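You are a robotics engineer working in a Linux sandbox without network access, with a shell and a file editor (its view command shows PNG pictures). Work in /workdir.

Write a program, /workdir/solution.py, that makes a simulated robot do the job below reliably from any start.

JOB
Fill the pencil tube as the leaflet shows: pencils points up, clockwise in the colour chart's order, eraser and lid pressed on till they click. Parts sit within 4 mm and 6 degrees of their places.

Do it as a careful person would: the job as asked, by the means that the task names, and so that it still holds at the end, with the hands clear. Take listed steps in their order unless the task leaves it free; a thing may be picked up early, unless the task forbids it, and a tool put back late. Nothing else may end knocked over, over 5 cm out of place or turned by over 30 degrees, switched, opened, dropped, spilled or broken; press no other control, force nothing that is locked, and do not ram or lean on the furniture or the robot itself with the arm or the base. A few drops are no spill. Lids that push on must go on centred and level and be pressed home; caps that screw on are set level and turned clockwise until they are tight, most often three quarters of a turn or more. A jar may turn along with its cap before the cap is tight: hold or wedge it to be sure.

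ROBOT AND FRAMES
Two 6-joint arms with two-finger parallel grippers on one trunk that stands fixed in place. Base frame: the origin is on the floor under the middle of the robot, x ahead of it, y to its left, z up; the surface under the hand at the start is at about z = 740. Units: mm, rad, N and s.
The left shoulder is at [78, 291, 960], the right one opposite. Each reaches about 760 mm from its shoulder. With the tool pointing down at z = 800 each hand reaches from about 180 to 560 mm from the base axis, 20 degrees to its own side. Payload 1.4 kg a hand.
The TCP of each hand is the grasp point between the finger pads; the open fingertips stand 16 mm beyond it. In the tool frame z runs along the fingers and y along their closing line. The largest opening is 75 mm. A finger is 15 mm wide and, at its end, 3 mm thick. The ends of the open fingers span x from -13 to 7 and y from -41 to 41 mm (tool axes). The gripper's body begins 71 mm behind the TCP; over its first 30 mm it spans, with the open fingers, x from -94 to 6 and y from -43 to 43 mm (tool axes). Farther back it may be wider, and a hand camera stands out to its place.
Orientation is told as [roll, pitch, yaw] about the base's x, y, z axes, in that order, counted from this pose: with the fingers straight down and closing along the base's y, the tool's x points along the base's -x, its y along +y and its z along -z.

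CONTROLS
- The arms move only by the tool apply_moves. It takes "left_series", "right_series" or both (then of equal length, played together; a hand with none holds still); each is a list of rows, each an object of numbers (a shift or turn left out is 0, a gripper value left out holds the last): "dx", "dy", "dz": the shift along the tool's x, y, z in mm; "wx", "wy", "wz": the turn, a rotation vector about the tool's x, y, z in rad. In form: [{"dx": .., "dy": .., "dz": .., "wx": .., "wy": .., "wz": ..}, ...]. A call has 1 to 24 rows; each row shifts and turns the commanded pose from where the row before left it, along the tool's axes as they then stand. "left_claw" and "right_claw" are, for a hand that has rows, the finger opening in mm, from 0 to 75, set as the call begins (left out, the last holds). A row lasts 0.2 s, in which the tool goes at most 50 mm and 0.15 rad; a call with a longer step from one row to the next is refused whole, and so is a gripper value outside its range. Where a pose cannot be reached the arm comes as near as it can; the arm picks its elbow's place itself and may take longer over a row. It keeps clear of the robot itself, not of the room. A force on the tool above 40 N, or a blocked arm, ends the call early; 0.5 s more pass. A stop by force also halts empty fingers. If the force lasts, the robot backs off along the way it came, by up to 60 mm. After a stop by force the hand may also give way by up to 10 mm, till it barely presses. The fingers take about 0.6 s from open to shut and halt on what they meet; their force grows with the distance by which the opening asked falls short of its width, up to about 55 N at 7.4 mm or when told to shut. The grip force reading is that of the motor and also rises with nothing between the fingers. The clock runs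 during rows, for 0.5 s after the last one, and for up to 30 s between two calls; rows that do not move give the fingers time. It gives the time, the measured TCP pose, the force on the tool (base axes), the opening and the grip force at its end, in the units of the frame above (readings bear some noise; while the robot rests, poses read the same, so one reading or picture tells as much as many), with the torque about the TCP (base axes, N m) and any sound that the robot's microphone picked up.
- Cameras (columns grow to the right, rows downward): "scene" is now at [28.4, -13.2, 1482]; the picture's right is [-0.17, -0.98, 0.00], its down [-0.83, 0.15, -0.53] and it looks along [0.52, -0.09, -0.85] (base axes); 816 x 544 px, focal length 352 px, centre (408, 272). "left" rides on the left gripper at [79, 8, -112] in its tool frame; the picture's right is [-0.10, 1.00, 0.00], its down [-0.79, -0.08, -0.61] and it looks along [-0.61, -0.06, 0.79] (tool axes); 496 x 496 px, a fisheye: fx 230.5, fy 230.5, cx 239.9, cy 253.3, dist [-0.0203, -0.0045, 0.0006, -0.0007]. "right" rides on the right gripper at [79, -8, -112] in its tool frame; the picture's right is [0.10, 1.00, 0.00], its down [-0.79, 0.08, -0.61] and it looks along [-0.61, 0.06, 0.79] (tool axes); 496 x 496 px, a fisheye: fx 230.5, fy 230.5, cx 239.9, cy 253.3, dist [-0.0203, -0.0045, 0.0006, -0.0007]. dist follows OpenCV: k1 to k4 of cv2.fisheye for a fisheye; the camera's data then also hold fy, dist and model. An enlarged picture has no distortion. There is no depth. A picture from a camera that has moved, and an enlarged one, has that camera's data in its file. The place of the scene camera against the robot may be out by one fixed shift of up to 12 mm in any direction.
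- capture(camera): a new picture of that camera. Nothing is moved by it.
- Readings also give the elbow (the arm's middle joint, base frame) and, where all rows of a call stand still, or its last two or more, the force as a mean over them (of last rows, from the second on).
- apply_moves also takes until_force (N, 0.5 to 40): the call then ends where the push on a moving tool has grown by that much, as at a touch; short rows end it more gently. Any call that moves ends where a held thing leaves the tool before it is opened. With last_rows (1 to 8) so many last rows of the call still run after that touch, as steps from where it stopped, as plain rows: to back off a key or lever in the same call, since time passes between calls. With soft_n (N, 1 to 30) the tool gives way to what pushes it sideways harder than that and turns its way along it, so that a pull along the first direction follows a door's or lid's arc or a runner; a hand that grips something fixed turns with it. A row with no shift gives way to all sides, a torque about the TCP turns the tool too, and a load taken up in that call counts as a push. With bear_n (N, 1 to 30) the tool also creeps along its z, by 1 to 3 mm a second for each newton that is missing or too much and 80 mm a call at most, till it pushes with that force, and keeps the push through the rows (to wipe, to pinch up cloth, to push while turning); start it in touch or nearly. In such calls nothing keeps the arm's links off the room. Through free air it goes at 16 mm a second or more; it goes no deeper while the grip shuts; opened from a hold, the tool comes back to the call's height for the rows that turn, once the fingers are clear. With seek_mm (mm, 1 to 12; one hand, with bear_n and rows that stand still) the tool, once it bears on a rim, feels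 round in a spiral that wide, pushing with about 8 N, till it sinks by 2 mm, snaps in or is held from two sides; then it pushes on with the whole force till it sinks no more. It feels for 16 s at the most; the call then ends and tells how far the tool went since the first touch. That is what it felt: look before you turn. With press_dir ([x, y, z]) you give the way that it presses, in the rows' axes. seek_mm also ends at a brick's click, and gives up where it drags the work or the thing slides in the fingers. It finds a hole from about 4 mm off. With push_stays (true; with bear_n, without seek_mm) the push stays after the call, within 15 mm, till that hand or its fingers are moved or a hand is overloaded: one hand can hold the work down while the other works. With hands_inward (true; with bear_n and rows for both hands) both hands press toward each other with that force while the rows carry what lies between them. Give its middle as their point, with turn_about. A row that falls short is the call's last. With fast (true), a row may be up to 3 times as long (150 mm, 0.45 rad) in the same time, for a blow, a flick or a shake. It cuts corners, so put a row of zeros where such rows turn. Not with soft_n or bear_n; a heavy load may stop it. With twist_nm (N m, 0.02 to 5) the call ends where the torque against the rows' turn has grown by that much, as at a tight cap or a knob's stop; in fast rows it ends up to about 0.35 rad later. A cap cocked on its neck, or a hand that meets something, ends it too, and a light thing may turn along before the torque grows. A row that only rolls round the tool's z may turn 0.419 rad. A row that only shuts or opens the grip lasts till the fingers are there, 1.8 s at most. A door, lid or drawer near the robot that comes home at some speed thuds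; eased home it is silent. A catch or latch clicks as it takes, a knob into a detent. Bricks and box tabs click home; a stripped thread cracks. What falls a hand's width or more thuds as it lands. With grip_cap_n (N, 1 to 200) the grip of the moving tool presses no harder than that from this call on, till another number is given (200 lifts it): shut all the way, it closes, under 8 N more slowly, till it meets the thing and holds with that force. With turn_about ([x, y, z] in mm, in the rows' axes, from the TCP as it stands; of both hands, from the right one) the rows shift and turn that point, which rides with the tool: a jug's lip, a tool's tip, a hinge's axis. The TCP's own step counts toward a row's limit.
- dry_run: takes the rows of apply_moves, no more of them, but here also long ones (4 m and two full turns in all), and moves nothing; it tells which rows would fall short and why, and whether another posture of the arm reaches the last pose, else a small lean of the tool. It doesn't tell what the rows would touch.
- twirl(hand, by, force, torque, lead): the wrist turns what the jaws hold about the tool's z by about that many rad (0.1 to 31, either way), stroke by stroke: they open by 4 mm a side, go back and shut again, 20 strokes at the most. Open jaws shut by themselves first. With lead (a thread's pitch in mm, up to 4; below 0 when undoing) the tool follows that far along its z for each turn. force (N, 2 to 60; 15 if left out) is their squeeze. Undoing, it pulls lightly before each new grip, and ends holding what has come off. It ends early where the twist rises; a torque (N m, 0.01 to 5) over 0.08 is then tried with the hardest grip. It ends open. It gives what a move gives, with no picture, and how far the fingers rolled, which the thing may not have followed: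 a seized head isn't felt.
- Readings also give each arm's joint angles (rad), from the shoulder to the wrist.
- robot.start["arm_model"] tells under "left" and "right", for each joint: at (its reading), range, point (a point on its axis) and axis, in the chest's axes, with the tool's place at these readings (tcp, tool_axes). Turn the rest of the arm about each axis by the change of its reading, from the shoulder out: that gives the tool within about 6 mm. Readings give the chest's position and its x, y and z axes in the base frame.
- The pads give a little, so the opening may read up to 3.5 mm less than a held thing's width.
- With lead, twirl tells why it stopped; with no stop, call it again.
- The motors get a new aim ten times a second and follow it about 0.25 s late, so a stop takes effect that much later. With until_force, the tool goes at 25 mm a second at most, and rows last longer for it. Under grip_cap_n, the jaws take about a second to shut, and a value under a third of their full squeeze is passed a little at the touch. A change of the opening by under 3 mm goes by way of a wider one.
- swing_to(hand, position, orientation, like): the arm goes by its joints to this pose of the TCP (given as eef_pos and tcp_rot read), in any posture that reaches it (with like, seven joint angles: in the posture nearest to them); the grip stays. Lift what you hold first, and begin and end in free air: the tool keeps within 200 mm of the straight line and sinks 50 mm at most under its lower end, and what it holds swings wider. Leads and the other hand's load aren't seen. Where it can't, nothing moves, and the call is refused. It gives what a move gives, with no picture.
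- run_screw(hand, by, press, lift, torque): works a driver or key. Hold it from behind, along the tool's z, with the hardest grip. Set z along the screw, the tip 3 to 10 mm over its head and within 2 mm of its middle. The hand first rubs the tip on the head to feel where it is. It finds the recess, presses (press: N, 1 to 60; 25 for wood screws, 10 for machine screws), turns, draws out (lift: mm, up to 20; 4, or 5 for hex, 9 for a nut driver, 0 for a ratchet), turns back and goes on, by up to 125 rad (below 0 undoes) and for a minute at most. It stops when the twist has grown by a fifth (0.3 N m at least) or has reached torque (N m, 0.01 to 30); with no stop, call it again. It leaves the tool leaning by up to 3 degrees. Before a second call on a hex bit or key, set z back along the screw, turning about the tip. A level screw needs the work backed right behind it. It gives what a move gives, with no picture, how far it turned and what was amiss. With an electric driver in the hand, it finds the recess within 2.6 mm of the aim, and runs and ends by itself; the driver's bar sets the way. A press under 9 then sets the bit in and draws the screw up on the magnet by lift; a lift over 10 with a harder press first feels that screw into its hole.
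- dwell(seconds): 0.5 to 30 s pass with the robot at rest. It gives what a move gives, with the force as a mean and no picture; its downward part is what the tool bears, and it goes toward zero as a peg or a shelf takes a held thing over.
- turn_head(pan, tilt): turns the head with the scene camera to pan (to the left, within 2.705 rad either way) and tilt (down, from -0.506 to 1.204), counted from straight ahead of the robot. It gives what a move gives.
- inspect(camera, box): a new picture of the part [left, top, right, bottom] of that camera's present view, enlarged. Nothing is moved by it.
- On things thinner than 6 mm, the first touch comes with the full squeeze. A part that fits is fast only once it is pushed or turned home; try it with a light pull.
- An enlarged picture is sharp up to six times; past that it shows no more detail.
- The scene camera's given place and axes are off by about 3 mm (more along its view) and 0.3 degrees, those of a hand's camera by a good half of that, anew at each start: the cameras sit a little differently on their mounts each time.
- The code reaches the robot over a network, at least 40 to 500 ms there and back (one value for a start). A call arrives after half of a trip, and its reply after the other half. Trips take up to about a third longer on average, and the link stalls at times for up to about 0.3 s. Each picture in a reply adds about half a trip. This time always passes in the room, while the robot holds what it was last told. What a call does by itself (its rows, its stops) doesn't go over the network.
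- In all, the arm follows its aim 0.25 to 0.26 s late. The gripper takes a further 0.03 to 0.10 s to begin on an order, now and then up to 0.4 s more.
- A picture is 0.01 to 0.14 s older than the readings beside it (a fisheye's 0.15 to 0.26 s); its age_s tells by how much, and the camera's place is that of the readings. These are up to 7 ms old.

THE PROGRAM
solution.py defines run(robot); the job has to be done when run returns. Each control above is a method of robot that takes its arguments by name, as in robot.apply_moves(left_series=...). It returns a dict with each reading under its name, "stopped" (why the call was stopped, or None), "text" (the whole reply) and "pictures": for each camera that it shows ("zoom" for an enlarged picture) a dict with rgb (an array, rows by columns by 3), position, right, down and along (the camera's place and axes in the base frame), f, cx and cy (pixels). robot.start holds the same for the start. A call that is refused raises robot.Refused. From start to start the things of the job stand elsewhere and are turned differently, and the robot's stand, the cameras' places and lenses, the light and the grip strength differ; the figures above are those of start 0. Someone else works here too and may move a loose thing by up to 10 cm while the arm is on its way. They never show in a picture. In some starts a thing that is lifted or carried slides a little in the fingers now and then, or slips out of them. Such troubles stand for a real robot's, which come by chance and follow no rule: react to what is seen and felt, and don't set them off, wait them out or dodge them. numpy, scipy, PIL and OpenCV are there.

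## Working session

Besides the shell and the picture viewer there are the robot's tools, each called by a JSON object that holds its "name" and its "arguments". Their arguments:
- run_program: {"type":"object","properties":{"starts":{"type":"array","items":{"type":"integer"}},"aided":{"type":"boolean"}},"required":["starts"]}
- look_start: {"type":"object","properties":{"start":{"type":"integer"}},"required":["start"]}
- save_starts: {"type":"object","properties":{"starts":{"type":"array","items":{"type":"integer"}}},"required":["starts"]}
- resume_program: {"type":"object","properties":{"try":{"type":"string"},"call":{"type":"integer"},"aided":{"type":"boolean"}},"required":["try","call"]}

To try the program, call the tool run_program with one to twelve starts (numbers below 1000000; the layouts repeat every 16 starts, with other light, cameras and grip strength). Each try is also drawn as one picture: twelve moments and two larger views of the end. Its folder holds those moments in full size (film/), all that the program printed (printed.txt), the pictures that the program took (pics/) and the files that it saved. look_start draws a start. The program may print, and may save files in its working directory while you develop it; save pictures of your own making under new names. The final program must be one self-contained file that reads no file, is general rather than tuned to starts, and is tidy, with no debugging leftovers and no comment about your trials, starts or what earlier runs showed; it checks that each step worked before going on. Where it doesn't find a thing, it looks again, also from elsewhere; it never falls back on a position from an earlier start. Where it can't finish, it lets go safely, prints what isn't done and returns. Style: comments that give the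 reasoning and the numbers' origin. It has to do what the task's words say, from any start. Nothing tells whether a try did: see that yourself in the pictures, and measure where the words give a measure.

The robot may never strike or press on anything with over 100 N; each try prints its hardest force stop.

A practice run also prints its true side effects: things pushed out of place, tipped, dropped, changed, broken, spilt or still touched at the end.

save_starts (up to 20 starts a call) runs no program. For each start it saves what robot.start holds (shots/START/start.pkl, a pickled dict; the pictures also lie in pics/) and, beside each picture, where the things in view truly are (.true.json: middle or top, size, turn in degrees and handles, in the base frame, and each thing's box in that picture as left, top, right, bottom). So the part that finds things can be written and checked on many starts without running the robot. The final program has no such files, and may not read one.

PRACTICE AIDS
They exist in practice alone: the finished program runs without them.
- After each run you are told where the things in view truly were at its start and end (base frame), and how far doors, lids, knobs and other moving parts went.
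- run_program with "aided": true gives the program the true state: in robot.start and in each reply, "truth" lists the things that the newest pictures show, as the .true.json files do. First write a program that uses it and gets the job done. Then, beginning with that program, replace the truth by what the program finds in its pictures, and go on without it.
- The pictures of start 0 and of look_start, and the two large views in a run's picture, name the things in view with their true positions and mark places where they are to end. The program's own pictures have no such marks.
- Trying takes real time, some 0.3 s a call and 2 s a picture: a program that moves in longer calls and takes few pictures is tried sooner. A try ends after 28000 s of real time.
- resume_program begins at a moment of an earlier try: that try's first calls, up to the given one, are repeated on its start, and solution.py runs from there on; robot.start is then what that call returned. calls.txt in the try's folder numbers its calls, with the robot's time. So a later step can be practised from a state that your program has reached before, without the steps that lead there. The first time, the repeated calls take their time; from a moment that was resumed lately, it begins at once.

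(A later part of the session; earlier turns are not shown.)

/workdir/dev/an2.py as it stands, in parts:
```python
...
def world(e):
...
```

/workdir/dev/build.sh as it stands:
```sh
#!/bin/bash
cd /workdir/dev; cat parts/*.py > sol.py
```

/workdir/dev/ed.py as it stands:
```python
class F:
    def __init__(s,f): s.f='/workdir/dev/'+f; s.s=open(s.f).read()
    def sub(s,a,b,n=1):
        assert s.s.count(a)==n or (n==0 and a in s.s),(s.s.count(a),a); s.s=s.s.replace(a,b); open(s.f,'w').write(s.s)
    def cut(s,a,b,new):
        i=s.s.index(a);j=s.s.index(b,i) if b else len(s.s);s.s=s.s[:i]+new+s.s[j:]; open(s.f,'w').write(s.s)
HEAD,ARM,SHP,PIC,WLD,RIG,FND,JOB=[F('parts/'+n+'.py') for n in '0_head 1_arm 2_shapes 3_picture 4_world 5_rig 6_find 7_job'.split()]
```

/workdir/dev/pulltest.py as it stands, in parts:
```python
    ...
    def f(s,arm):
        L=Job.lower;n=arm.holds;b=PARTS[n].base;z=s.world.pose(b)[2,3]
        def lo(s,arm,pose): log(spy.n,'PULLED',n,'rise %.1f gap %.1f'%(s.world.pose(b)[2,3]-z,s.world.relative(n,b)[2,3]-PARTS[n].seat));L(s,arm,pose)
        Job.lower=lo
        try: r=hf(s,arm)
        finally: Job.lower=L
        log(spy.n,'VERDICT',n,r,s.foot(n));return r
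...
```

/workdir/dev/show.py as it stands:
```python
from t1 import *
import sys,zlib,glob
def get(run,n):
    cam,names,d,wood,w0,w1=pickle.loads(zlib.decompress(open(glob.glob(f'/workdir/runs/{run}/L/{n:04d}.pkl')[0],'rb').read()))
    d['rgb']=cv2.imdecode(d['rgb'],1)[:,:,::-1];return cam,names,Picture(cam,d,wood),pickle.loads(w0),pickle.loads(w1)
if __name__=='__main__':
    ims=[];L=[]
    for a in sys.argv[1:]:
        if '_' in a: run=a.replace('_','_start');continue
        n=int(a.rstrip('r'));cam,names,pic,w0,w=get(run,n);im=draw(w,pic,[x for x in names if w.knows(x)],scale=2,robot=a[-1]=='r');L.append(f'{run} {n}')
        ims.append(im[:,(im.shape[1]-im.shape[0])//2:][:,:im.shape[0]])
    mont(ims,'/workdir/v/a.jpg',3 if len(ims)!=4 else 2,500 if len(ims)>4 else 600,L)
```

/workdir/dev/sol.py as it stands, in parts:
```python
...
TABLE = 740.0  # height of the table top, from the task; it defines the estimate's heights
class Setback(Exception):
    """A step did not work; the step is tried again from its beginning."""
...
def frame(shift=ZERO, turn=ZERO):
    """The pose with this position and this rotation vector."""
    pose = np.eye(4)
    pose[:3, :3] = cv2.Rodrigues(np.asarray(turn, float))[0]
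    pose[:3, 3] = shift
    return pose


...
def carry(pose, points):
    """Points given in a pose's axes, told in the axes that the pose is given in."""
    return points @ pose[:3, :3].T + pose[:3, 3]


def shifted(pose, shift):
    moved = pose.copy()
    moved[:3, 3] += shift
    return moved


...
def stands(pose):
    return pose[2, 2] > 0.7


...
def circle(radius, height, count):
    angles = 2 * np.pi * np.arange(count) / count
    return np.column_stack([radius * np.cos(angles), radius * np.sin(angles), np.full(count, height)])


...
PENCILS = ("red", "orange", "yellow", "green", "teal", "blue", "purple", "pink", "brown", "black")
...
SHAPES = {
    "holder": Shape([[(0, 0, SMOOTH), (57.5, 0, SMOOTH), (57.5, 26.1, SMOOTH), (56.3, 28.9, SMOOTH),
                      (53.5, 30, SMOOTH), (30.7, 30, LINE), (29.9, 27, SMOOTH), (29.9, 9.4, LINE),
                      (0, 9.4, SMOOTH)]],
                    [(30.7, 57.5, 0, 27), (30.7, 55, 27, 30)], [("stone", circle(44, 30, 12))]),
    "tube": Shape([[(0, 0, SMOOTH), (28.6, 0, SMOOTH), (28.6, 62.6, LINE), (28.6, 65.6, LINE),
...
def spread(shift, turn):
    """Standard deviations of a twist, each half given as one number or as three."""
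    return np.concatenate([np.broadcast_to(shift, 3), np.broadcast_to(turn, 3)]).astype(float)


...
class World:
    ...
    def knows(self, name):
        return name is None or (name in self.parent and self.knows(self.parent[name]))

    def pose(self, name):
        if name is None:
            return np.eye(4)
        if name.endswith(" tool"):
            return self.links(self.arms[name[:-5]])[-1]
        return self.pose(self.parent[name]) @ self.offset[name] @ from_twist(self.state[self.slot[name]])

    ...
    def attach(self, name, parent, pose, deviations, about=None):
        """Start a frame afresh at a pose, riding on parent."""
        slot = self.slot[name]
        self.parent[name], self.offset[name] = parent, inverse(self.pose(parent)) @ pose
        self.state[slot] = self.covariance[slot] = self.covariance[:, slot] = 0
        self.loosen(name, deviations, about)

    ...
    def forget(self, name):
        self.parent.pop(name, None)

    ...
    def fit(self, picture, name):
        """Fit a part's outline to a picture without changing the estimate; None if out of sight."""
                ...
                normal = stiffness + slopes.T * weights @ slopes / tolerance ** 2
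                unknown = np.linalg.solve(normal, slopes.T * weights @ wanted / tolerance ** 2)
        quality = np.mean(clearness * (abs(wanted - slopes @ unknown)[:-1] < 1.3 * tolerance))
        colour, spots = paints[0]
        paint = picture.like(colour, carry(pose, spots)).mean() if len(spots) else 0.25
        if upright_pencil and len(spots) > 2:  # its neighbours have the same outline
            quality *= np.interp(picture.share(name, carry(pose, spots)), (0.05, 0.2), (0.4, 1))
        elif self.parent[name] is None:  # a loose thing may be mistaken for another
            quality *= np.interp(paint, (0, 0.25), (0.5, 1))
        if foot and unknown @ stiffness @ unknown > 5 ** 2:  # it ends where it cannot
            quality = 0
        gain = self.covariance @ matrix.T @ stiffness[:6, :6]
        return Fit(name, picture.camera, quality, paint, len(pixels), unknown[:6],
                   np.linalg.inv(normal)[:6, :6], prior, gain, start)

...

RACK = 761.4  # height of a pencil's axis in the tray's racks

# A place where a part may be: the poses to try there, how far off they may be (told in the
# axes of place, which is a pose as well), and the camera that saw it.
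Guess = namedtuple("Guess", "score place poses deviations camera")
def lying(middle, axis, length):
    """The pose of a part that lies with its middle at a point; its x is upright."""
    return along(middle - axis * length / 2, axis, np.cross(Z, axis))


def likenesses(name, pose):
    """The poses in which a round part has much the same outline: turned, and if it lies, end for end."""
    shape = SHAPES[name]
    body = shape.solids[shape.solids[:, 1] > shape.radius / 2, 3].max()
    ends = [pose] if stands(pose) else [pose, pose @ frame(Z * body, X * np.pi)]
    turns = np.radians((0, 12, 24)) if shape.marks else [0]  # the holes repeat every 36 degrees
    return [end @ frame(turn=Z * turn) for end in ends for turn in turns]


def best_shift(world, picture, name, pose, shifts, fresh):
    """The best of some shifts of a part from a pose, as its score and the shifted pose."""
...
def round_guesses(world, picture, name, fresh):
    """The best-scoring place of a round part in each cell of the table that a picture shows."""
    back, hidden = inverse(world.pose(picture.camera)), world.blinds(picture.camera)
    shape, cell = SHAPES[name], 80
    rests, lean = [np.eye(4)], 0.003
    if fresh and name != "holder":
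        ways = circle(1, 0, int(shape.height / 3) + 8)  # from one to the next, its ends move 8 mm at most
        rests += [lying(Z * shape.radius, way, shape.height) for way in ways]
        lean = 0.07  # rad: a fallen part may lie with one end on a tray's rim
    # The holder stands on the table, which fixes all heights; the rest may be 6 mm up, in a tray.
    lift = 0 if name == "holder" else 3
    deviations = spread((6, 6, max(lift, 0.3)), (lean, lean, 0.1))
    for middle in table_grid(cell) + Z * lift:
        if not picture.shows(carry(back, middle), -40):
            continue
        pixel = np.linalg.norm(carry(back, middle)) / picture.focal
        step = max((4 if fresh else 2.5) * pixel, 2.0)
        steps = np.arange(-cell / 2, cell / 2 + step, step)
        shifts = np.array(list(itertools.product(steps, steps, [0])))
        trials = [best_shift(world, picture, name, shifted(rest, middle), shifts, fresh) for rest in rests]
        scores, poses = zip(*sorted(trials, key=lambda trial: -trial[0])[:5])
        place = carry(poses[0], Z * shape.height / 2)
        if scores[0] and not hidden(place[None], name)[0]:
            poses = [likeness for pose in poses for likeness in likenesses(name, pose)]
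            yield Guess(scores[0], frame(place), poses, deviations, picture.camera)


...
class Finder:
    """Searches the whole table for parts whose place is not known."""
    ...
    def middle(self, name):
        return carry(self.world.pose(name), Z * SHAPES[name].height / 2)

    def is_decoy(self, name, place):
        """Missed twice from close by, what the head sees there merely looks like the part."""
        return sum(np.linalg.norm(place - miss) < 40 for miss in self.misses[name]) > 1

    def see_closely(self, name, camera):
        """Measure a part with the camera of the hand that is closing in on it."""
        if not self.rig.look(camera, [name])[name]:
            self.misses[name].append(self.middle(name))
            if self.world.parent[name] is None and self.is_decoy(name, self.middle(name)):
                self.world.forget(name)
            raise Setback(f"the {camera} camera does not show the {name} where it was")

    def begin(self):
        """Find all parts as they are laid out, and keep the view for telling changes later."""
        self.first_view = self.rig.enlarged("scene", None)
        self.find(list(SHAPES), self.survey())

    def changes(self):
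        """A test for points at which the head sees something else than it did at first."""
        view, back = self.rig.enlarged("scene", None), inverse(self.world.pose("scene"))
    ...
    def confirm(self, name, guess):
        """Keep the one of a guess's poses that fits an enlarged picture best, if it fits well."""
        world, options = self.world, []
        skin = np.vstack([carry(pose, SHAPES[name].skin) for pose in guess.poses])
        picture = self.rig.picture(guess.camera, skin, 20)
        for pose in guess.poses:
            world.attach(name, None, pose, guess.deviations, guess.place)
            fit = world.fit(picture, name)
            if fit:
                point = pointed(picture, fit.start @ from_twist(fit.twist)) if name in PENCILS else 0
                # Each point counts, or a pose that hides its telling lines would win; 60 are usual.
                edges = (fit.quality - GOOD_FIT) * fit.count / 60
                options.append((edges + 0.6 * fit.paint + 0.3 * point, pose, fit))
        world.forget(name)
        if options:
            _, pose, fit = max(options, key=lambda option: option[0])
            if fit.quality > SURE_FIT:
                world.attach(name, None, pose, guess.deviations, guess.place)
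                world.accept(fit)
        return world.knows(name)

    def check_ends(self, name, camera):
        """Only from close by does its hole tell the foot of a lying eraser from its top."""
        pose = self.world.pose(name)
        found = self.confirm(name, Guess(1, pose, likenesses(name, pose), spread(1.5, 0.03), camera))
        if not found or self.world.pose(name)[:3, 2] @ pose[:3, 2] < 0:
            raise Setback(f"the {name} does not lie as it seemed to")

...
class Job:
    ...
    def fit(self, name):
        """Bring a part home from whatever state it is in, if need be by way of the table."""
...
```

```bash
cd /workdir; cp dev/sol_028.py solution.py; seg(){ awk -v a=$2 -v b=$3 '$1+0>=a && $1+0<=b' $1/log.txt | grep -E "CONFIRM|LOOK.*(tube|eraser|insert):|PRINT|== (take|set_down)|CLAW.*\(0" | cut -c1-110; }; echo 80; seg runs/033_start80 88 106; echo 84; seg runs/033_start84 42 230; seg runs/033_start84 380 440;  echo 83; seg runs/033_start83 226 395; echo 87; seg runs/033_start87 49 145
```

```text
80
88 CLAW right (0, 25) w0.0 grip 14.3 F[5.  0.9 2.6] 
104 CONFIRM insert True g0.93 [ 698.  -367.3  771.4]
104 PRINT insert: no hand reaches the insert
106 LOOK scene f2024 insert:q0.80/124 d0.1 
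106 PRINT insert: no hand reaches the insert
84
42 CLAW right (0, 12) w0.0 grip 0.1 F[-3.2 -1.9 -0.3] 
51 LOOK scene f2158 tube:q0.11/138 d1.3 
52 LOOK scene f2158 tube:q0.11/135 d3.0 
60 CONFIRM tube True g0.87 [ 516.2 -177.   772.7]
60 == take tube 75
62 LOOK right f721 tube:q0.78/160 d1.0 
65 LOOK right f712 tube:q0.75/164 d0.9 
67 LOOK right f658 tube:q0.72/158 d1.1 
70 LOOK right f626 tube:q0.79/158 d0.7 
71 CLAW right (0, 12) w55.2 grip 8.3 F[-3.  -1.3  3.4] 
72 == set_down
75 LOOK right f453 tube:q0.30/126 d13.0 | [-243.  -522.7  332.3] lean [-518  703] sd [27.2 26.7 44.8]
76 LOOK right f227 tube:q0.39/129 d27.9 | [-243.  -522.8  332.3] lean [-518  703] sd [30.2 26.8 45.7]
117 LOOK scene f2158 tube:q0.31/160 d6.5 
118 LOOK scene f2158 tube:q0.31/160 d6.3 
126 CONFIRM tube True g0.95 [349.8  -2.9 741.2]
126 == take tube 75
128 LOOK right f684 tube:q0.76/156 d13.6 
131 LOOK right f716 tube:q0.67/164 d2.2 
133 LOOK right f642 tube:q0.48/156 d0.8 
133 PRINT tube: the right camera does not show the tube where it was
142 LOOK scene f2158 tube:q0.92/164 d0.1 
142 == take tube 75
144 LOOK right f736 tube:q0.78/156 d4.2 
147 LOOK right f702 tube:q0.75/162 d1.3 
149 LOOK right f632 tube:q0.50/156 d1.1 
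149 PRINT tube: the right camera does not show the tube where it was
164 CONFIRM tube True g0.94 [349.4  -1.6 740.9]
164 == take tube 75
166 LOOK right f747 tube:q0.70/156 d2.3 
169 LOOK right f709 tube:q0.67/162 d1.7 
171 LOOK right f638 tube:q0.48/156 d0.8 
171 PRINT tube: the right camera does not show the tube where it was
186 CONFIRM tube True g0.94 [349.4  -1.6 740.9]
186 == take tube 75
188 LOOK right f752 tube:q0.81/156 d1.2 
191 LOOK right f702 tube:q0.73/162 d0.8 
193 LOOK right f637 tube:q0.50/156 d0.4 
193 PRINT tube: the right camera does not show the tube where it was
208 CONFIRM tube True g0.94 [349.4  -1.5 741. ]
208 == take tube 75
211 LOOK right f750 tube:q0.76/156 d3.1 
214 LOOK right f703 tube:q0.73/162 d1.5 
216 LOOK right f638 tube:q0.52/156 d1.0 
219 LOOK right f603 tube:q0.63/156 d1.0 
220 CLAW right (0, 12) w55.6 grip 8.6 F[-1.2 -1.6  2.8] 
223 LOOK right f464 tube:q0.96/123 d1.0 | [-1.1  6.2 52.5] lean [-3 -3] sd [2.4 2.4 1.9]
224 LOOK right f643 tube:q0.96/29 d0.1 holder:q0.60/78 d4.1 | [-2.9  9.8 51.9] lean [-1 -5] sd [0.9 0.7 0.3]
230 LOOK right f777 tube:q0.93/35 d1.0 holder:q0.73/40 d1.3 | [-0.9  0.9 35.5] lean [-1  0] sd [0.2 0.5 0.4]
380 CLAW right (0, 40) w0.0 grip 28.9 F[-2.9 -0.4 -1.1] 
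396 CONFIRM eraser True g0.63 [ 416.3 -565.5  751.5]
396 == take eraser 40
398 LOOK right f1666 eraser:q0.18/48 d3.1 
398 PRINT eraser: the right camera does not show the eraser where it was
407 LOOK scene f2158 eraser:q0.64/48 d0.7 
407 == take eraser 40
409 LOOK right f1612 eraser:q0.16/48 d3.8 
409 PRINT eraser: the right camera does not show the eraser where it was
425 CONFIRM eraser False g0.58 [ 612.3 -294.8  751.5]
426 CONFIRM eraser False g0.57 [ 625.  -277.9  751.5]
427 CONFIRM eraser False g0.54 [ 651.3 -251.5  751.5]
428 CONFIRM eraser False g0.51 [ 547.7 -351.4  751.5]
429 CONFIRM eraser True g0.95 [420.8 -83.1 741.2]
429 == take eraser 40
431 LOOK right f1646 eraser:q0.93/34 d2.0 
433 LOOK right f1850 eraser:q0.86/34 d2.9 
435 LOOK right f1830 eraser:q0.81/36 d0.4 
436 CLAW right (0, 40) w15.7 grip 40.2 F[-3.2 -1.6  3.4] 
439 LOOK right f1368 eraser:q0.99/19 d0.7 | [  3.    5.3 128.5] lean [  2 -24] sd [1.9 2.6 1.7]
440 LOOK right f756 eraser:q0.94/19 d0.1 insert:q0.82/98 d0.4 tube:q0.77/101 d0.5 | [  2.9   5.5 128.7] lean [
83
226 CLAW right (0, 40) w0.0 grip 46.2 F[ 5.1 -0.3  1.1] 
245 CONFIRM eraser True g0.97 [ 647.3 -227.   752.4]
245 == take eraser 40
247 LOOK right f1850 eraser:q0.27/48 d7.2 
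247 PRINT eraser: the right camera does not show the eraser where it was
255 LOOK scene f2393 eraser:q0.83/48 d0.3 
255 == take eraser 40
257 LOOK right f1850 eraser:q0.24/48 d5.7 
257 PRINT eraser: the right camera does not show the eraser where it was
276 CONFIRM eraser True g0.97 [ 669.4 -234.8  749.9]
276 == take eraser 40
278 LOOK right f1784 eraser:q0.37/34 d1.7 
278 PRINT eraser: the right camera does not show the eraser where it was
297 CONFIRM eraser True g0.97 [ 648.5 -227.5  751.1]
297 == take eraser 40
299 LOOK right f1679 eraser:q0.30/48 d5.1 
299 PRINT eraser: the right camera does not show the eraser where it was
318 CONFIRM eraser True g0.97 [ 648.6 -227.5  751. ]
318 == take eraser 40
320 LOOK right f1565 eraser:q0.35/48 d5.8 
320 PRINT eraser: the right camera does not show the eraser where it was
339 CONFIRM eraser True g0.97 [ 647.4 -227.   752.5]
339 == take eraser 40
341 LOOK right f1570 eraser:q0.36/48 d5.1 
341 PRINT eraser: the right camera does not show the eraser where it was
360 CONFIRM eraser True g0.97 [ 647.3 -227.   752.5]
360 == take eraser 40
362 LOOK right f1548 eraser:q0.34/48 d5.3 
362 PRINT eraser: the right camera does not show the eraser where it was
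381 CONFIRM eraser True g0.97 [ 656.  -229.9  742.8]
381 == take eraser 40
383 LOOK right f1391 eraser:q0.94/34 d2.6 
386 LOOK right f1850 eraser:q0.96/34 d0.8 
388 LOOK right f1850 eraser:q0.91/34 d0.7 
392 LOOK right f1850 eraser:q0.85/36 d0.9 
393 CLAW right (0, 40) w15.7 grip 34.1 F[-5.3 -0.8 -0.1] 
87
49 CLAW right (0, 12) w0.1 grip 27.4 F[ 1.9 -0.6 -0.8] 
71 CONFIRM tube False g0.86 [ 727.5 -375.6  771.6]
72 CONFIRM tube False g0.86 [ 773.7 -402.8  771.6]
73 CONFIRM tube False g0.76 [ 744.9 -316.4  771.6]
74 CONFIRM tube False g0.76 [ 645.1 -504.   771.6]
75 CONFIRM tube False g0.64 [ 693.6 -395.5  743. ]
76 CONFIRM tube False g0.47 [ 654.7 -390.2  743. ]
77 CONFIRM tube False g0.46 [ 667.4 -407.6  743. ]
78 CONFIRM tube False g0.47 [ 698.8 -426.9  743. ]
83 CONFIRM tube False g0.88 [ 723.1 -502.9  771.6]
84 CONFIRM tube False g0.82 [ 830.1 -409.6  771.6]
85 CONFIRM tube False g0.79 [ 752.3 -454.2  743. ]
86 CONFIRM tube False g0.78 [ 409.  -475.7  743. ]
89 CONFIRM tube True g0.57 [ 446.4 -717.8  770.9]
91 == take tube 75
93 LOOK right f557 tube:q0.14/156 d5.7 
93 PRINT tube: the right camera does not show the tube where it was
102 LOOK scene f2444 tube:q0.11/160 d10.9 
103 LOOK scene f2444 tube:q0.11/160 d9.7 
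117 CONFIRM tube False g0.86 [ 727.5 -375.6  771.6]
118 CONFIRM tube False g0.85 [ 773.6 -402.8  771.6]
119 CONFIRM tube False g0.77 [ 645.1 -504.   771.6]
120 CONFIRM tube False g0.76 [ 744.9 -316.4  771.6]
121 CONFIRM tube False g0.64 [ 693.6 -395.5  743. ]
122 CONFIRM tube False g0.47 [ 654.7 -390.2  743. ]
123 CONFIRM tube False g0.47 [ 706.6 -432.1  743. ]
124 CONFIRM tube False g0.46 [ 667.4 -407.6  743. ]
129 CONFIRM tube False g0.71 [ 461.6 -680.4  771.6]
130 CONFIRM tube False g0.85 [ 778.9 -600.   771.6]
131 CONFIRM tube False g0.78 [ 801.5 -520.   743. ]
132 CONFIRM tube False g0.69 [ 752.3 -487.1  743. ]
135 CONFIRM tube False g0.62 [ 419.  -800.8  771.6]
140 CONFIRM tube False g0.86 [ 636.1 -399.5  771.6]
141 CONFIRM tube True g0.80 [ 750.9 -403.3  771.8]
143 PRINT tube: no hand reaches the tube
145 LOOK scene f2444 tube:q0.13/130 d6.7 
```

View /workdir/runs/033_start87/film.png

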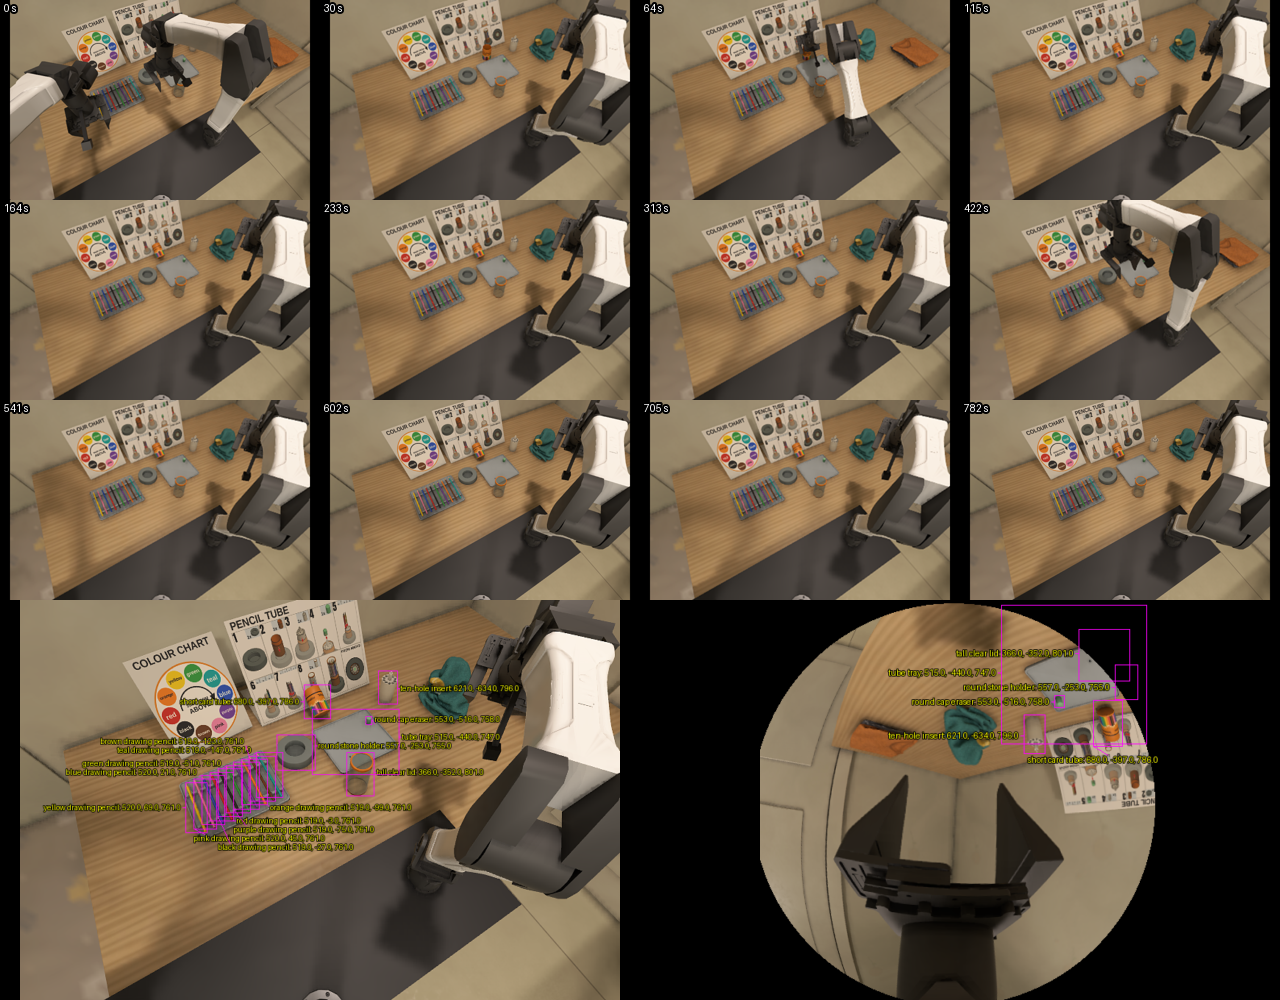

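```bash
cd /workdir/dev; python3 show.py 033_83 245 247 033_84 75 133 128 396; cat > e83.py <<'EOF'
from show import *
cam,names,pic,w0,w=get('033_start83',245);_,_,_,_,wt=get('033_start83',381)
for p in (wt.pose('eraser'),*likenesses('eraser',w.pose('eraser'))):
    w.attach('eraser',None,p,spread((6,6,3),(.07,.07,.1)),frame(carry(p,Z*12)));f=w.fit(pic,'eraser');print(p[:3,2],f.quality,f.count,f.paint,f.twist)
for n in(128,131,133,219):
    cam,names,pic,w0,w=get('033_start84',n);f=w0.fit(pic,'tube');print(n,f.quality,f.count,f.paint)
EOF
python3 e83.py
```

```text
[-0.03   0.005  1.   ] 0.9066004753112793 34 0.8839215686274511 [-0.022 -0.09   0.128 -0.001 -0.003 -0.   ]
[ 0.939 -0.332 -0.085] 0.7936174869537354 48 0.8831372549019608 [-0.01  -0.093  0.382 -0.008  0.024 -0.   ]
[-0.939  0.332  0.085] 0.9637894630432129 34 0.8745098039215687 [ 0.721 -0.053  0.401 -0.007 -0.028  0.   ]
128 0.7826314568519592 156 0.2905228758169935
131 0.6558665785135007 164 0.18104575163398695
133 0.49870258441158366 156 0.06405228758169934
219 0.625924576030058 156 0.11503267973856207
```

View /workdir/v/a.jpg

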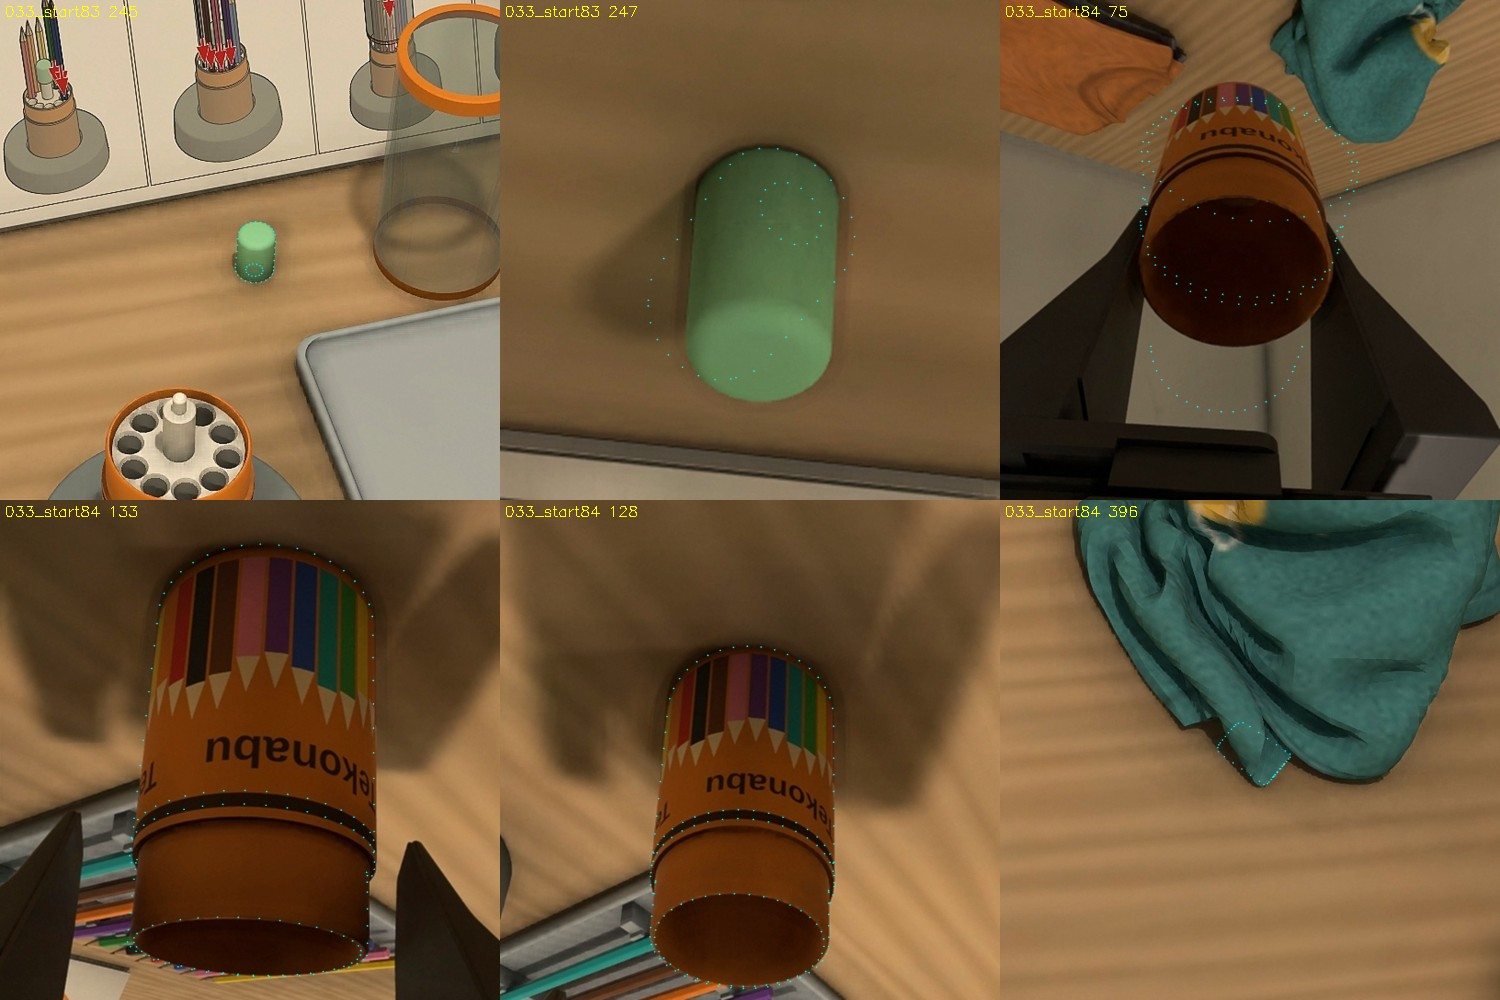

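```bash
cd /workdir/dev; cp -r parts parts_033; cat > e6.py <<'EOF'
from ed import *
FND.sub('''def likenesses(name, pose):''','''def rests(name):
    """The poses in which a round part can rest around the origin: standing, then lying every way."""
    shape = SHAPES[name]
    ways = circle(1, 0, int(shape.height / 3) + 8)  # from one to the next, its ends move 8 mm at most
    return [np.eye(4)] + [lying(Z * shape.radius, way, shape.height) for way in ways]


def likenesses(name, pose):''')
FND.cut("    rests, lean = [np.eye(4)], 0.003\n","    # The holder stands on the table",'''    ways, lean = [np.eye(4)], 0.003
    if fresh and name != "holder":
        ways, lean = rests(name), 0.07  # rad: a fallen part may lie with one end on a tray's rim
''')
FND.sub('''        trials = [best_shift(world, picture, name, shifted(rest, middle), shifts, fresh) for rest in rests]
        scores, poses = zip(*sorted(trials, key=lambda trial: -trial[0])[:5])
''','''        trials = [best_shift(world, picture, name, shifted(way, middle), shifts, fresh) for way in ways]
        scores, poses = zip(*sorted(trials, key=lambda trial: -trial[0] - UPRIGHT * stands(trial[1]))[:5])
''')
FND.sub('''RACK = 761.4  # height of a pencil's axis in the tray's racks
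''','''RACK = 761.4  # height of a pencil's axis in the tray's racks
UPRIGHT = 0.1  # added to the score of a standing pose, as parts are moved more often than toppled
''')
FND.sub("options.append((edges + 0.6 * fit.paint + 0.3 * point, pose, fit))","options.append((edges + 0.6 * fit.paint + 0.3 * point + UPRIGHT * stands(pose), pose, fit))")
FND.cut("    def see_closely(self, name, camera):","    def begin(self):",'')
FND.sub('''    def check_ends(self, name, camera):''','''    def see_closely(self, name, camera):
        """Measure a part with the camera of the hand that is closing in on it."""
        if self.rig.look(camera, [name])[name]:
            return
        place, loose = self.middle(name), self.world.parent[name] is None
        self.misses[name].append(place)
        self.last_places.setdefault(name, place)
        if loose and name == "eraser":  # to the head it looks alike standing and lying along the view
            poses = [shifted(rest, [*place[:2], TABLE + 3]) for rest in rests(name)]
            self.confirm(name, Guess(1, frame(place), poses, spread(4, (0.05, 0.05, 0.15)), camera))
        elif loose and self.is_decoy(name, place):
            self.world.forget(name)
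        raise Setback(f"the {camera} camera does not show the {name} where it was")

    def check_ends(self, name, camera):''')
WLD.sub('''            quality *= np.interp(paint, (0, 0.25), (0.5, 1))
''','''            shaded = name not in PENCILS and np.linalg.norm(pose[:3, 3]) < 250  # by the hand above it
            quality *= np.interp(paint, (0, 0.25), (0.75 if shaded else 0.5, 1))
''')
EOF
python3 e6.py && ./build.sh && python3 undef.py sol.py | grep -v "^unused \."
cat > e83.py <<'EOF'
from show import *
class R:
    def picture(s,*a): return s.pic
    def look(s,c,n): return {n[0]:False}
for run,n in(('033_start83',247),('033_start83',257),('033_start83',278),('033_start83',320),('033_start84',398),('033_start84',409),('032_start91',237),('032_start91',269)):
    cam,names,pic,w0,w=get(run,n);r=R();r.pic=pic;r.world=w;f=Finder(r);t=time.time()
    try: f.see_closely('eraser',cam)
    except Setback: pass
    print(run,n,w.knows('eraser') and (w.pose('eraser')[:3,3],w.pose('eraser')[:3,2]),round(time.time()-t,1))
EOF
sed -i '1a import time' e83.py; python3 e83.py; (timeout 280 python3 mock.py 3 -p red -e "drop('eraser',[611,-197],1.57)" > /tmp/m3.txt 2>&1 &) ; timeout 280 python3 mock.py 5 -p red -e "moved('eraser',[-40,60,0]),moved('tube',[30,-60,0]),drop('insert',[400,-330],2.5)"; sleep 5; cat /tmp/m3.txt
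```

```text
unused globals {'FINGER', 'SHAFT', 'run'}
unused methods []
unread attrs set()
long []
033_start83 247 (array([ 658.716, -229.94 ,  740.691]), array([-0.009, -0.002,  1.   ])) 0.7
033_start83 257 (array([ 656.82 , -230.497,  742.366]), array([0.014, 0.006, 1.   ])) 0.7
033_start83 278 (array([ 658.64 , -230.064,  741.005]), array([-0.011, -0.002,  1.   ])) 0.8
033_start83 320 (array([ 658.975, -230.772,  740.816]), array([-0.012, -0.003,  1.   ])) 0.7
033_start84 398 False 0.8
033_start84 409 False 0.8
032_start91 237 False 0.1
032_start91 269 False 0.8
72 insert: the right camera does not show the insert where it was
83 insert: the right camera does not show the insert where it was
99 insert: the right arm found no free way
103 insert: the right camera does not show the insert where it was
121 insert: the right camera does not show the insert where it was
139 insert: the right camera does not show the insert where it was
157 insert: the right camera does not show the insert where it was
175 insert: the right camera does not show the insert where it was
191 insert: the right arm found no free way
195 insert: the right camera does not show the insert where it was
203 Not fitted: insert, eraser, red, orange, yellow, green, teal, blue, purple, pink, brown, black, lid
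start 5 calls 203 t 20 missing [] gaps [(36, 2), (44, 2), (60, 2), (84, 2)]
```

```bash
cd /workdir/dev; cat /tmp/m3.txt; grep -v "  s[lr] " ../mock/5/log.txt | sed -n 14,60p | cut -c1-150
```

```text
23 LOOK scene f2080 purple:q0.80/80 d0.0 
24 LOOK scene f2087 pink:q0.80/80 d0.0 
25 LOOK scene f2080 brown:q0.80/80 d0.0 
26 LOOK scene f2080 black:q0.80/80 d0.0 
26 == fit tube
27 LOOK scene f2080 tube:q0.80/160 d0.0 
27 == take tube 75
MOCK moved tube
28 TRAVEL right t=11.4 to [ 562.8 -162.2  898.4] room 1.01 w75.0 
29 LOOK right f333 tube:q0.80/156 d67.1 
32 LOOK right f665 tube:q0.80/162 d1.5 
34 LOOK right f643 tube:q0.80/156 d0.8 
36 LOOK right f610 tube:q0.80/156 d0.5 
37 CLAW right (0, 12) w56.5 grip 0 F[0 0 0] 
38 == approach 0.7412092430235402
39 TRAVEL right t=19.2 to [ 381.  -155.2  854.2] room 0.77 w56.5 
40 LOOK right f466 tube:q0.80/127 d0.3 | [  2.  -11.4  62.4] lean [-6 18] sd [2.6 2.4 2.5]
41 LOOK right f589 tube:q0.80/29 d0.0 holder:q0.30/101 d47.7 | [  2.  -11.4  62.4] lean [-6 18] sd [2.6 2.4 2.5]
42 LOOK right f474 tube:q0.80/58 d0.0 holder:q0.30/107 d47.7 | [  2.  -11.4  62.4] lean [-6 18] sd [2.7 2.5 2.5]
43 LOOK scene f2080 tube:q0.30/15 d44.9 holder:q0.80/97 d0.0 | [  2.  -11.4  62.4] lean [-6 18] sd [2.6 2.4 2.5]
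45 == insert 0.7412092430235402
46 LOOK right f778 tube:q0.80/36 d0.0 holder:q0.30/43 d47.8 | [-0.4 -0.1 37.6] lean [-1  0] sd [2.7 2.4 2.5]
47 LOOK scene f2080 tube:q0.30/16 d44.3 holder:q0.80/76 d0.0 | [-0.4 -0.1 37.6] lean [-1  0] sd [2.7 2.4 2.5]
48 LOOK right f634 tube:q0.80/59 d0.0 holder:q0.30/76 d47.8 | [-0.4 -0.1 37.6] lean [-1  0] sd [2.7 2.4 2.5]
49 LOOK scene f2080 tube:q0.30/16 d44.3 holder:q0.80/76 d0.0 | [-0.4 -0.1 37.6] lean [-1  0] sd [2.7 2.4 2.5]
50 == sink 0.7412092430235402
57 LOOK right f786 tube:q0.80/41 d0.0 holder:q0.30/33 d47.7 | [ 0.   0.  12.8] lean [ 2 -5] sd [2.9 2.5 2.4]
58 LOOK right f662 tube:q0.80/42 d0.0 holder:q0.30/45 d47.7 | [ 0.   0.  12.8] lean [ 2 -5] sd [2.9 2.5 2.4]
59 LOOK scene f2080 tube:hid holder:q0.80/61 d0.0 | [ 0.   0.  12.8] lean [ 2 -5] sd [2.9 2.4 2.4]
60 == release
MOCK set down tube [ 406.9 -186.   740.2] [0. 0. 1.]
62 CLAW right (75,) w75 grip 0 F[0 0 0] 
66 LOOK right f424 tube:q0.80/142 d11.3 holder:q0.30/88 d48.2 | [ 0.2 -0.   4.1] lean [ 3 -3] sd [0.9 0.9 1.8]
67 TRAVEL right t=29.4 to [ 260.8 -518.7 1052.4] room 0.74 w75.0 
69 LOOK scene f2080 tube:q0.30/137 d37.5 holder:q0.80/101 d0.1 | [ 0.2 -0.   4.1] lean [ 3 -4] sd [0.9 0.9 1.8]
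69 == fit insert
70 LOOK scene f2087 insert:q0.80/190 d0.0 
70 == take insert 32
71 TRAVEL right t=31.2 to [ 306.1 -319.5  947.4] room 0.70 w32.0 
72 LOOK right f727 insert:q0.30/184 d36.1 
72 PRINT insert: the right camera does not show the insert where it was
72 == recover
74 CLAW right (44,) w44 grip 0 F[0 0 0] 
78 TRAVEL right t=35.2 to [ 261.  -519.1 1052.2] room 0.74 w44.0 
80 LOOK scene f2080 holder:q0.80/101 d0.0 
80 == fit insert
81 LOOK scene f2087 insert:q0.80/190 d0.0 
```

```bash
cd /workdir/dev; grep -n -A32 "    def search(self, prior" sol.py; cat /tmp/m3.txt; for f in ../runs/0[23]*/log.txt; do grep -m1 -E "LOOK (right|left) .*tube:" $f | awk '{printf "%s ",$6}'; done; echo; for f in ../runs/0[12]*/log.txt; do grep -m1 -E "LOOK left .*red:" $f | awk '{printf "%s ",$6}'; done; echo; grep -H -E "does not show|shut to|not where" ../runs/0{19,20,21,23,24,25,26,27,28}*/printed.txt 2>/dev/null | sed 's/.*runs\///' | awk -F'[: ]' '!s[$1 $3]++' | cut -c1-120 | head -30
```

```text
138 eraser: the eraser has slid in the fingers
339 The pencil tube is filled and closed.
start 3 calls 339 t 33 missing [] gaps [(26, 8)]
d9.0 d2.4 d14.4 d7.3 d7.3 d12.2 d18.1 d10.5 d11.4 d17.5 d1.4 d8.1 d13.9 d11.6 d10.5 d16.6 d18.5 d43.8 d26.7 d16.7 d12.8 d11.4 d26.0 d11.1 d7.6 d15.9 d25.9 d8.6 d20.7 d7.8 d25.8 d9.6 d9.4 d12.6 
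d5.1 d7.7 d10.3 d2.3 d24.1 d8.5 d19.8 d4.7 d0.3 d8.3 d5.1 d7.2 d9.2 d21.8 d3.3 d9.0 d12.0 d7.0 d3.5 d11.6 d14.8 d21.7 
019_start1/printed.txt:293 orange: the right camera does not show the orange where it was
019_start12/printed.txt:751 yellow: the insert is not where it was
019_start13/printed.txt:485 yellow: the right camera does not show the yellow where it was
019_start7/printed.txt:32 tube: the right camera does not show the tube where it was
020_start11/printed.txt:29 tube: the right camera does not show the tube where it was
020_start14/printed.txt:623 teal: the fingers shut to 0 mm on the teal
023_start35/printed.txt:35 tube: the right camera does not show the tube where it was
023_start37/printed.txt:831 black: the insert is not where it was
023_start42/printed.txt:543 teal: the insert is not where it was
023_start49/printed.txt:32 tube: the right camera does not show the tube where it was
023_start49/printed.txt:1137 lid: the tube is not where it was
023_start52/printed.txt:688 purple: the insert is not where it was
023_start52/printed.txt:1115 lid: the tube is not where it was
```

```bash
cd /workdir/runs; for r in 019_start7 020_start11 023_start35 023_start49; do echo == $r; grep -E "tube" $r/log.txt | grep -E "LOOK|CONFIRM|PRINT" | head -12 | cut -c1-90; done; grep -l "tube:q.* d43.8" */log.txt; grep -n -B2 -A30 "def search" ../dev/parts/3_picture.py
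```

```text
== 019_start7
13 CONFIRM tube True q0.8 [ 644.6 -433.6  740. ]
27 LOOK scene f2188 tube:q0.79/160 d0.4 
29 LOOK right f316 tube:q0.80/156 d6.2 
32 LOOK right f720 tube:q0.32/164 d3.2 
32 PRINT tube: the right camera does not show the tube where it was
40 LOOK scene f2188 tube:q0.32/160 d0.3 
50 CONFIRM tube True q0.86 [ 663.1 -491.8  741.9]
52 LOOK right f688 tube:q0.75/168 d1.8 
55 LOOK right f693 tube:q0.85/156 d3.4 
57 LOOK right f640 tube:q0.84/156 d0.5 
60 LOOK right f589 tube:q0.82/114 d2.7 
64 LOOK right f453 tube:q0.71/87 d1.1 | [ 2.8 -4.2 56. ] lean [10 14] sd [2.9 2.9 2.7]
== 020_start11
10 CONFIRM tube True g0.94 [ 534.6 -227.   744.2]
24 LOOK scene f1912 tube:q0.93/160 d0.5  T[1 9 0]
26 LOOK right f364 tube:q0.84/156 d9.0  T[1 9 0]
29 LOOK right f689 tube:q0.19/162 d2.2  T[-42 -36   0]
29 PRINT tube: the right camera does not show the tube where it was
36 LOOK scene f1912 tube:q0.07/160 d1.1  T[-42 -36   1]
43 CONFIRM tube True g0.95 [ 490.4 -273.6  744.1]
45 LOOK right f736 tube:q0.83/156 d2.5  T[1 9 2]
48 LOOK right f699 tube:q0.76/164 d1.6  T[1 9 2]
50 LOOK right f642 tube:q0.78/156 d1.4  T[1 9 2]
52 LOOK right f596 tube:q0.87/156 d0.8  T[0 9 2]
56 LOOK right f437 tube:q0.95/125 d0.5 | [ 0.5 -5.2 56.2] lean [ 7 15] sd [2.5 3.1 2.7] T[
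== 023_start35
16 CONFIRM tube True g0.93 [ 517.3 -400.5  744.7]
30 LOOK scene f2300 tube:q0.91/160 d0.5  T[-2 -7  0]
32 LOOK right f365 tube:q0.81/156 d1.4  T[-2 -7  0]
35 LOOK right f674 tube:q0.17/162 d2.4  T[28 46  0]
35 PRINT tube: the right camera does not show the tube where it was
43 LOOK scene f2300 tube:q0.10/160 d3.7  T[28 46  0]
54 CONFIRM tube True g0.97 [ 546.5 -346.1  745.3]
56 LOOK right f696 tube:q0.86/156 d2.4  T[-2 -8  1]
59 LOOK right f703 tube:q0.77/162 d2.1  T[-2 -8  1]
61 LOOK right f649 tube:q0.84/156 d0.6  T[-2 -8  1]
64 LOOK right f603 tube:q0.88/156 d0.3  T[-2 -8  1]
68 LOOK right f450 tube:q0.98/122 d2.1 | [ 1.1 -1.5 51.5] lean [11  4] sd [2.7 2.9 3. ] T[
== 023_start49
13 CONFIRM tube True g0.92 [ 654.7 -223.   740.7]
27 LOOK scene f2420 tube:q0.84/160 d0.4  T[-2 -7 -2]
29 LOOK right f312 tube:q0.74/156 d12.8  T[-2 -7 -1]
32 LOOK right f671 tube:q0.11/162 d0.9  T[-24  54  -1]
32 PRINT tube: the right camera does not show the tube where it was
41 LOOK scene f2420 tube:q0.08/160 d0.9  T[-25  54  -1]
49 CONFIRM tube True g0.96 [ 633.1 -162.1  742.8]
51 LOOK right f719 tube:q0.73/156 d0.3  T[-1 -8 -3]
54 LOOK right f720 tube:q0.71/156 d0.4  T[-1 -8 -3]
56 LOOK right f646 tube:q0.78/149 d0.6  T[-1 -8 -3]
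59 LOOK right f599 tube:q0.86/146 d0.3  T[-1 -8 -3]
65 LOOK right f452 tube:q0.92/119 d0.8 | [ 1.3 -3.2 52.5] lean [12 15] sd [2.4 2.7 2.1] T[
023_start46/log.txt
200-        return maps[self.layers, y - top, x - left] @ self.weights
201-
202:    def search(self, covariance, count=1500):
203-        """The best twist within a covariance: a swarm of trials, drawn ever closer together."""
204-        random = np.random.default_rng(0)
205-        root = np.linalg.cholesky(covariance)
206-        modes = root @ np.linalg.svd(self.shifts @ root, full_matrices=False)[2].T
207-        sweep = np.percentile(abs(self.shifts @ modes), 95, axis=0) + 1e-9  # pixels per sigma
208-        leeway = 1
209-        while np.prod(np.maximum(2.5 * sweep / leeway, 1)) > count:
210-            leeway = int(leeway * 1.3) + 1
211-        count = int(np.clip(20 * np.prod(np.maximum(2.5 * sweep / leeway, 1)), 200, count))
212-        trials = 1.4 * random.standard_normal((count, len(sweep)))
213-        while True:
214-            merit = self.scores(trials @ modes.T, leeway) - 0.004 * (trials ** 2).sum(1)
215-            best = trials[np.argsort(-merit)[:count // 12]]
216-            if leeway == 0:
217-                return modes @ best[0]
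218-            scatter = np.minimum(0.6 * leeway / sweep, 0.5) * random.standard_normal((11, *best.shape))
219-            trials, leeway = np.vstack([best, *(best + scatter)]), leeway // 2
220-
```

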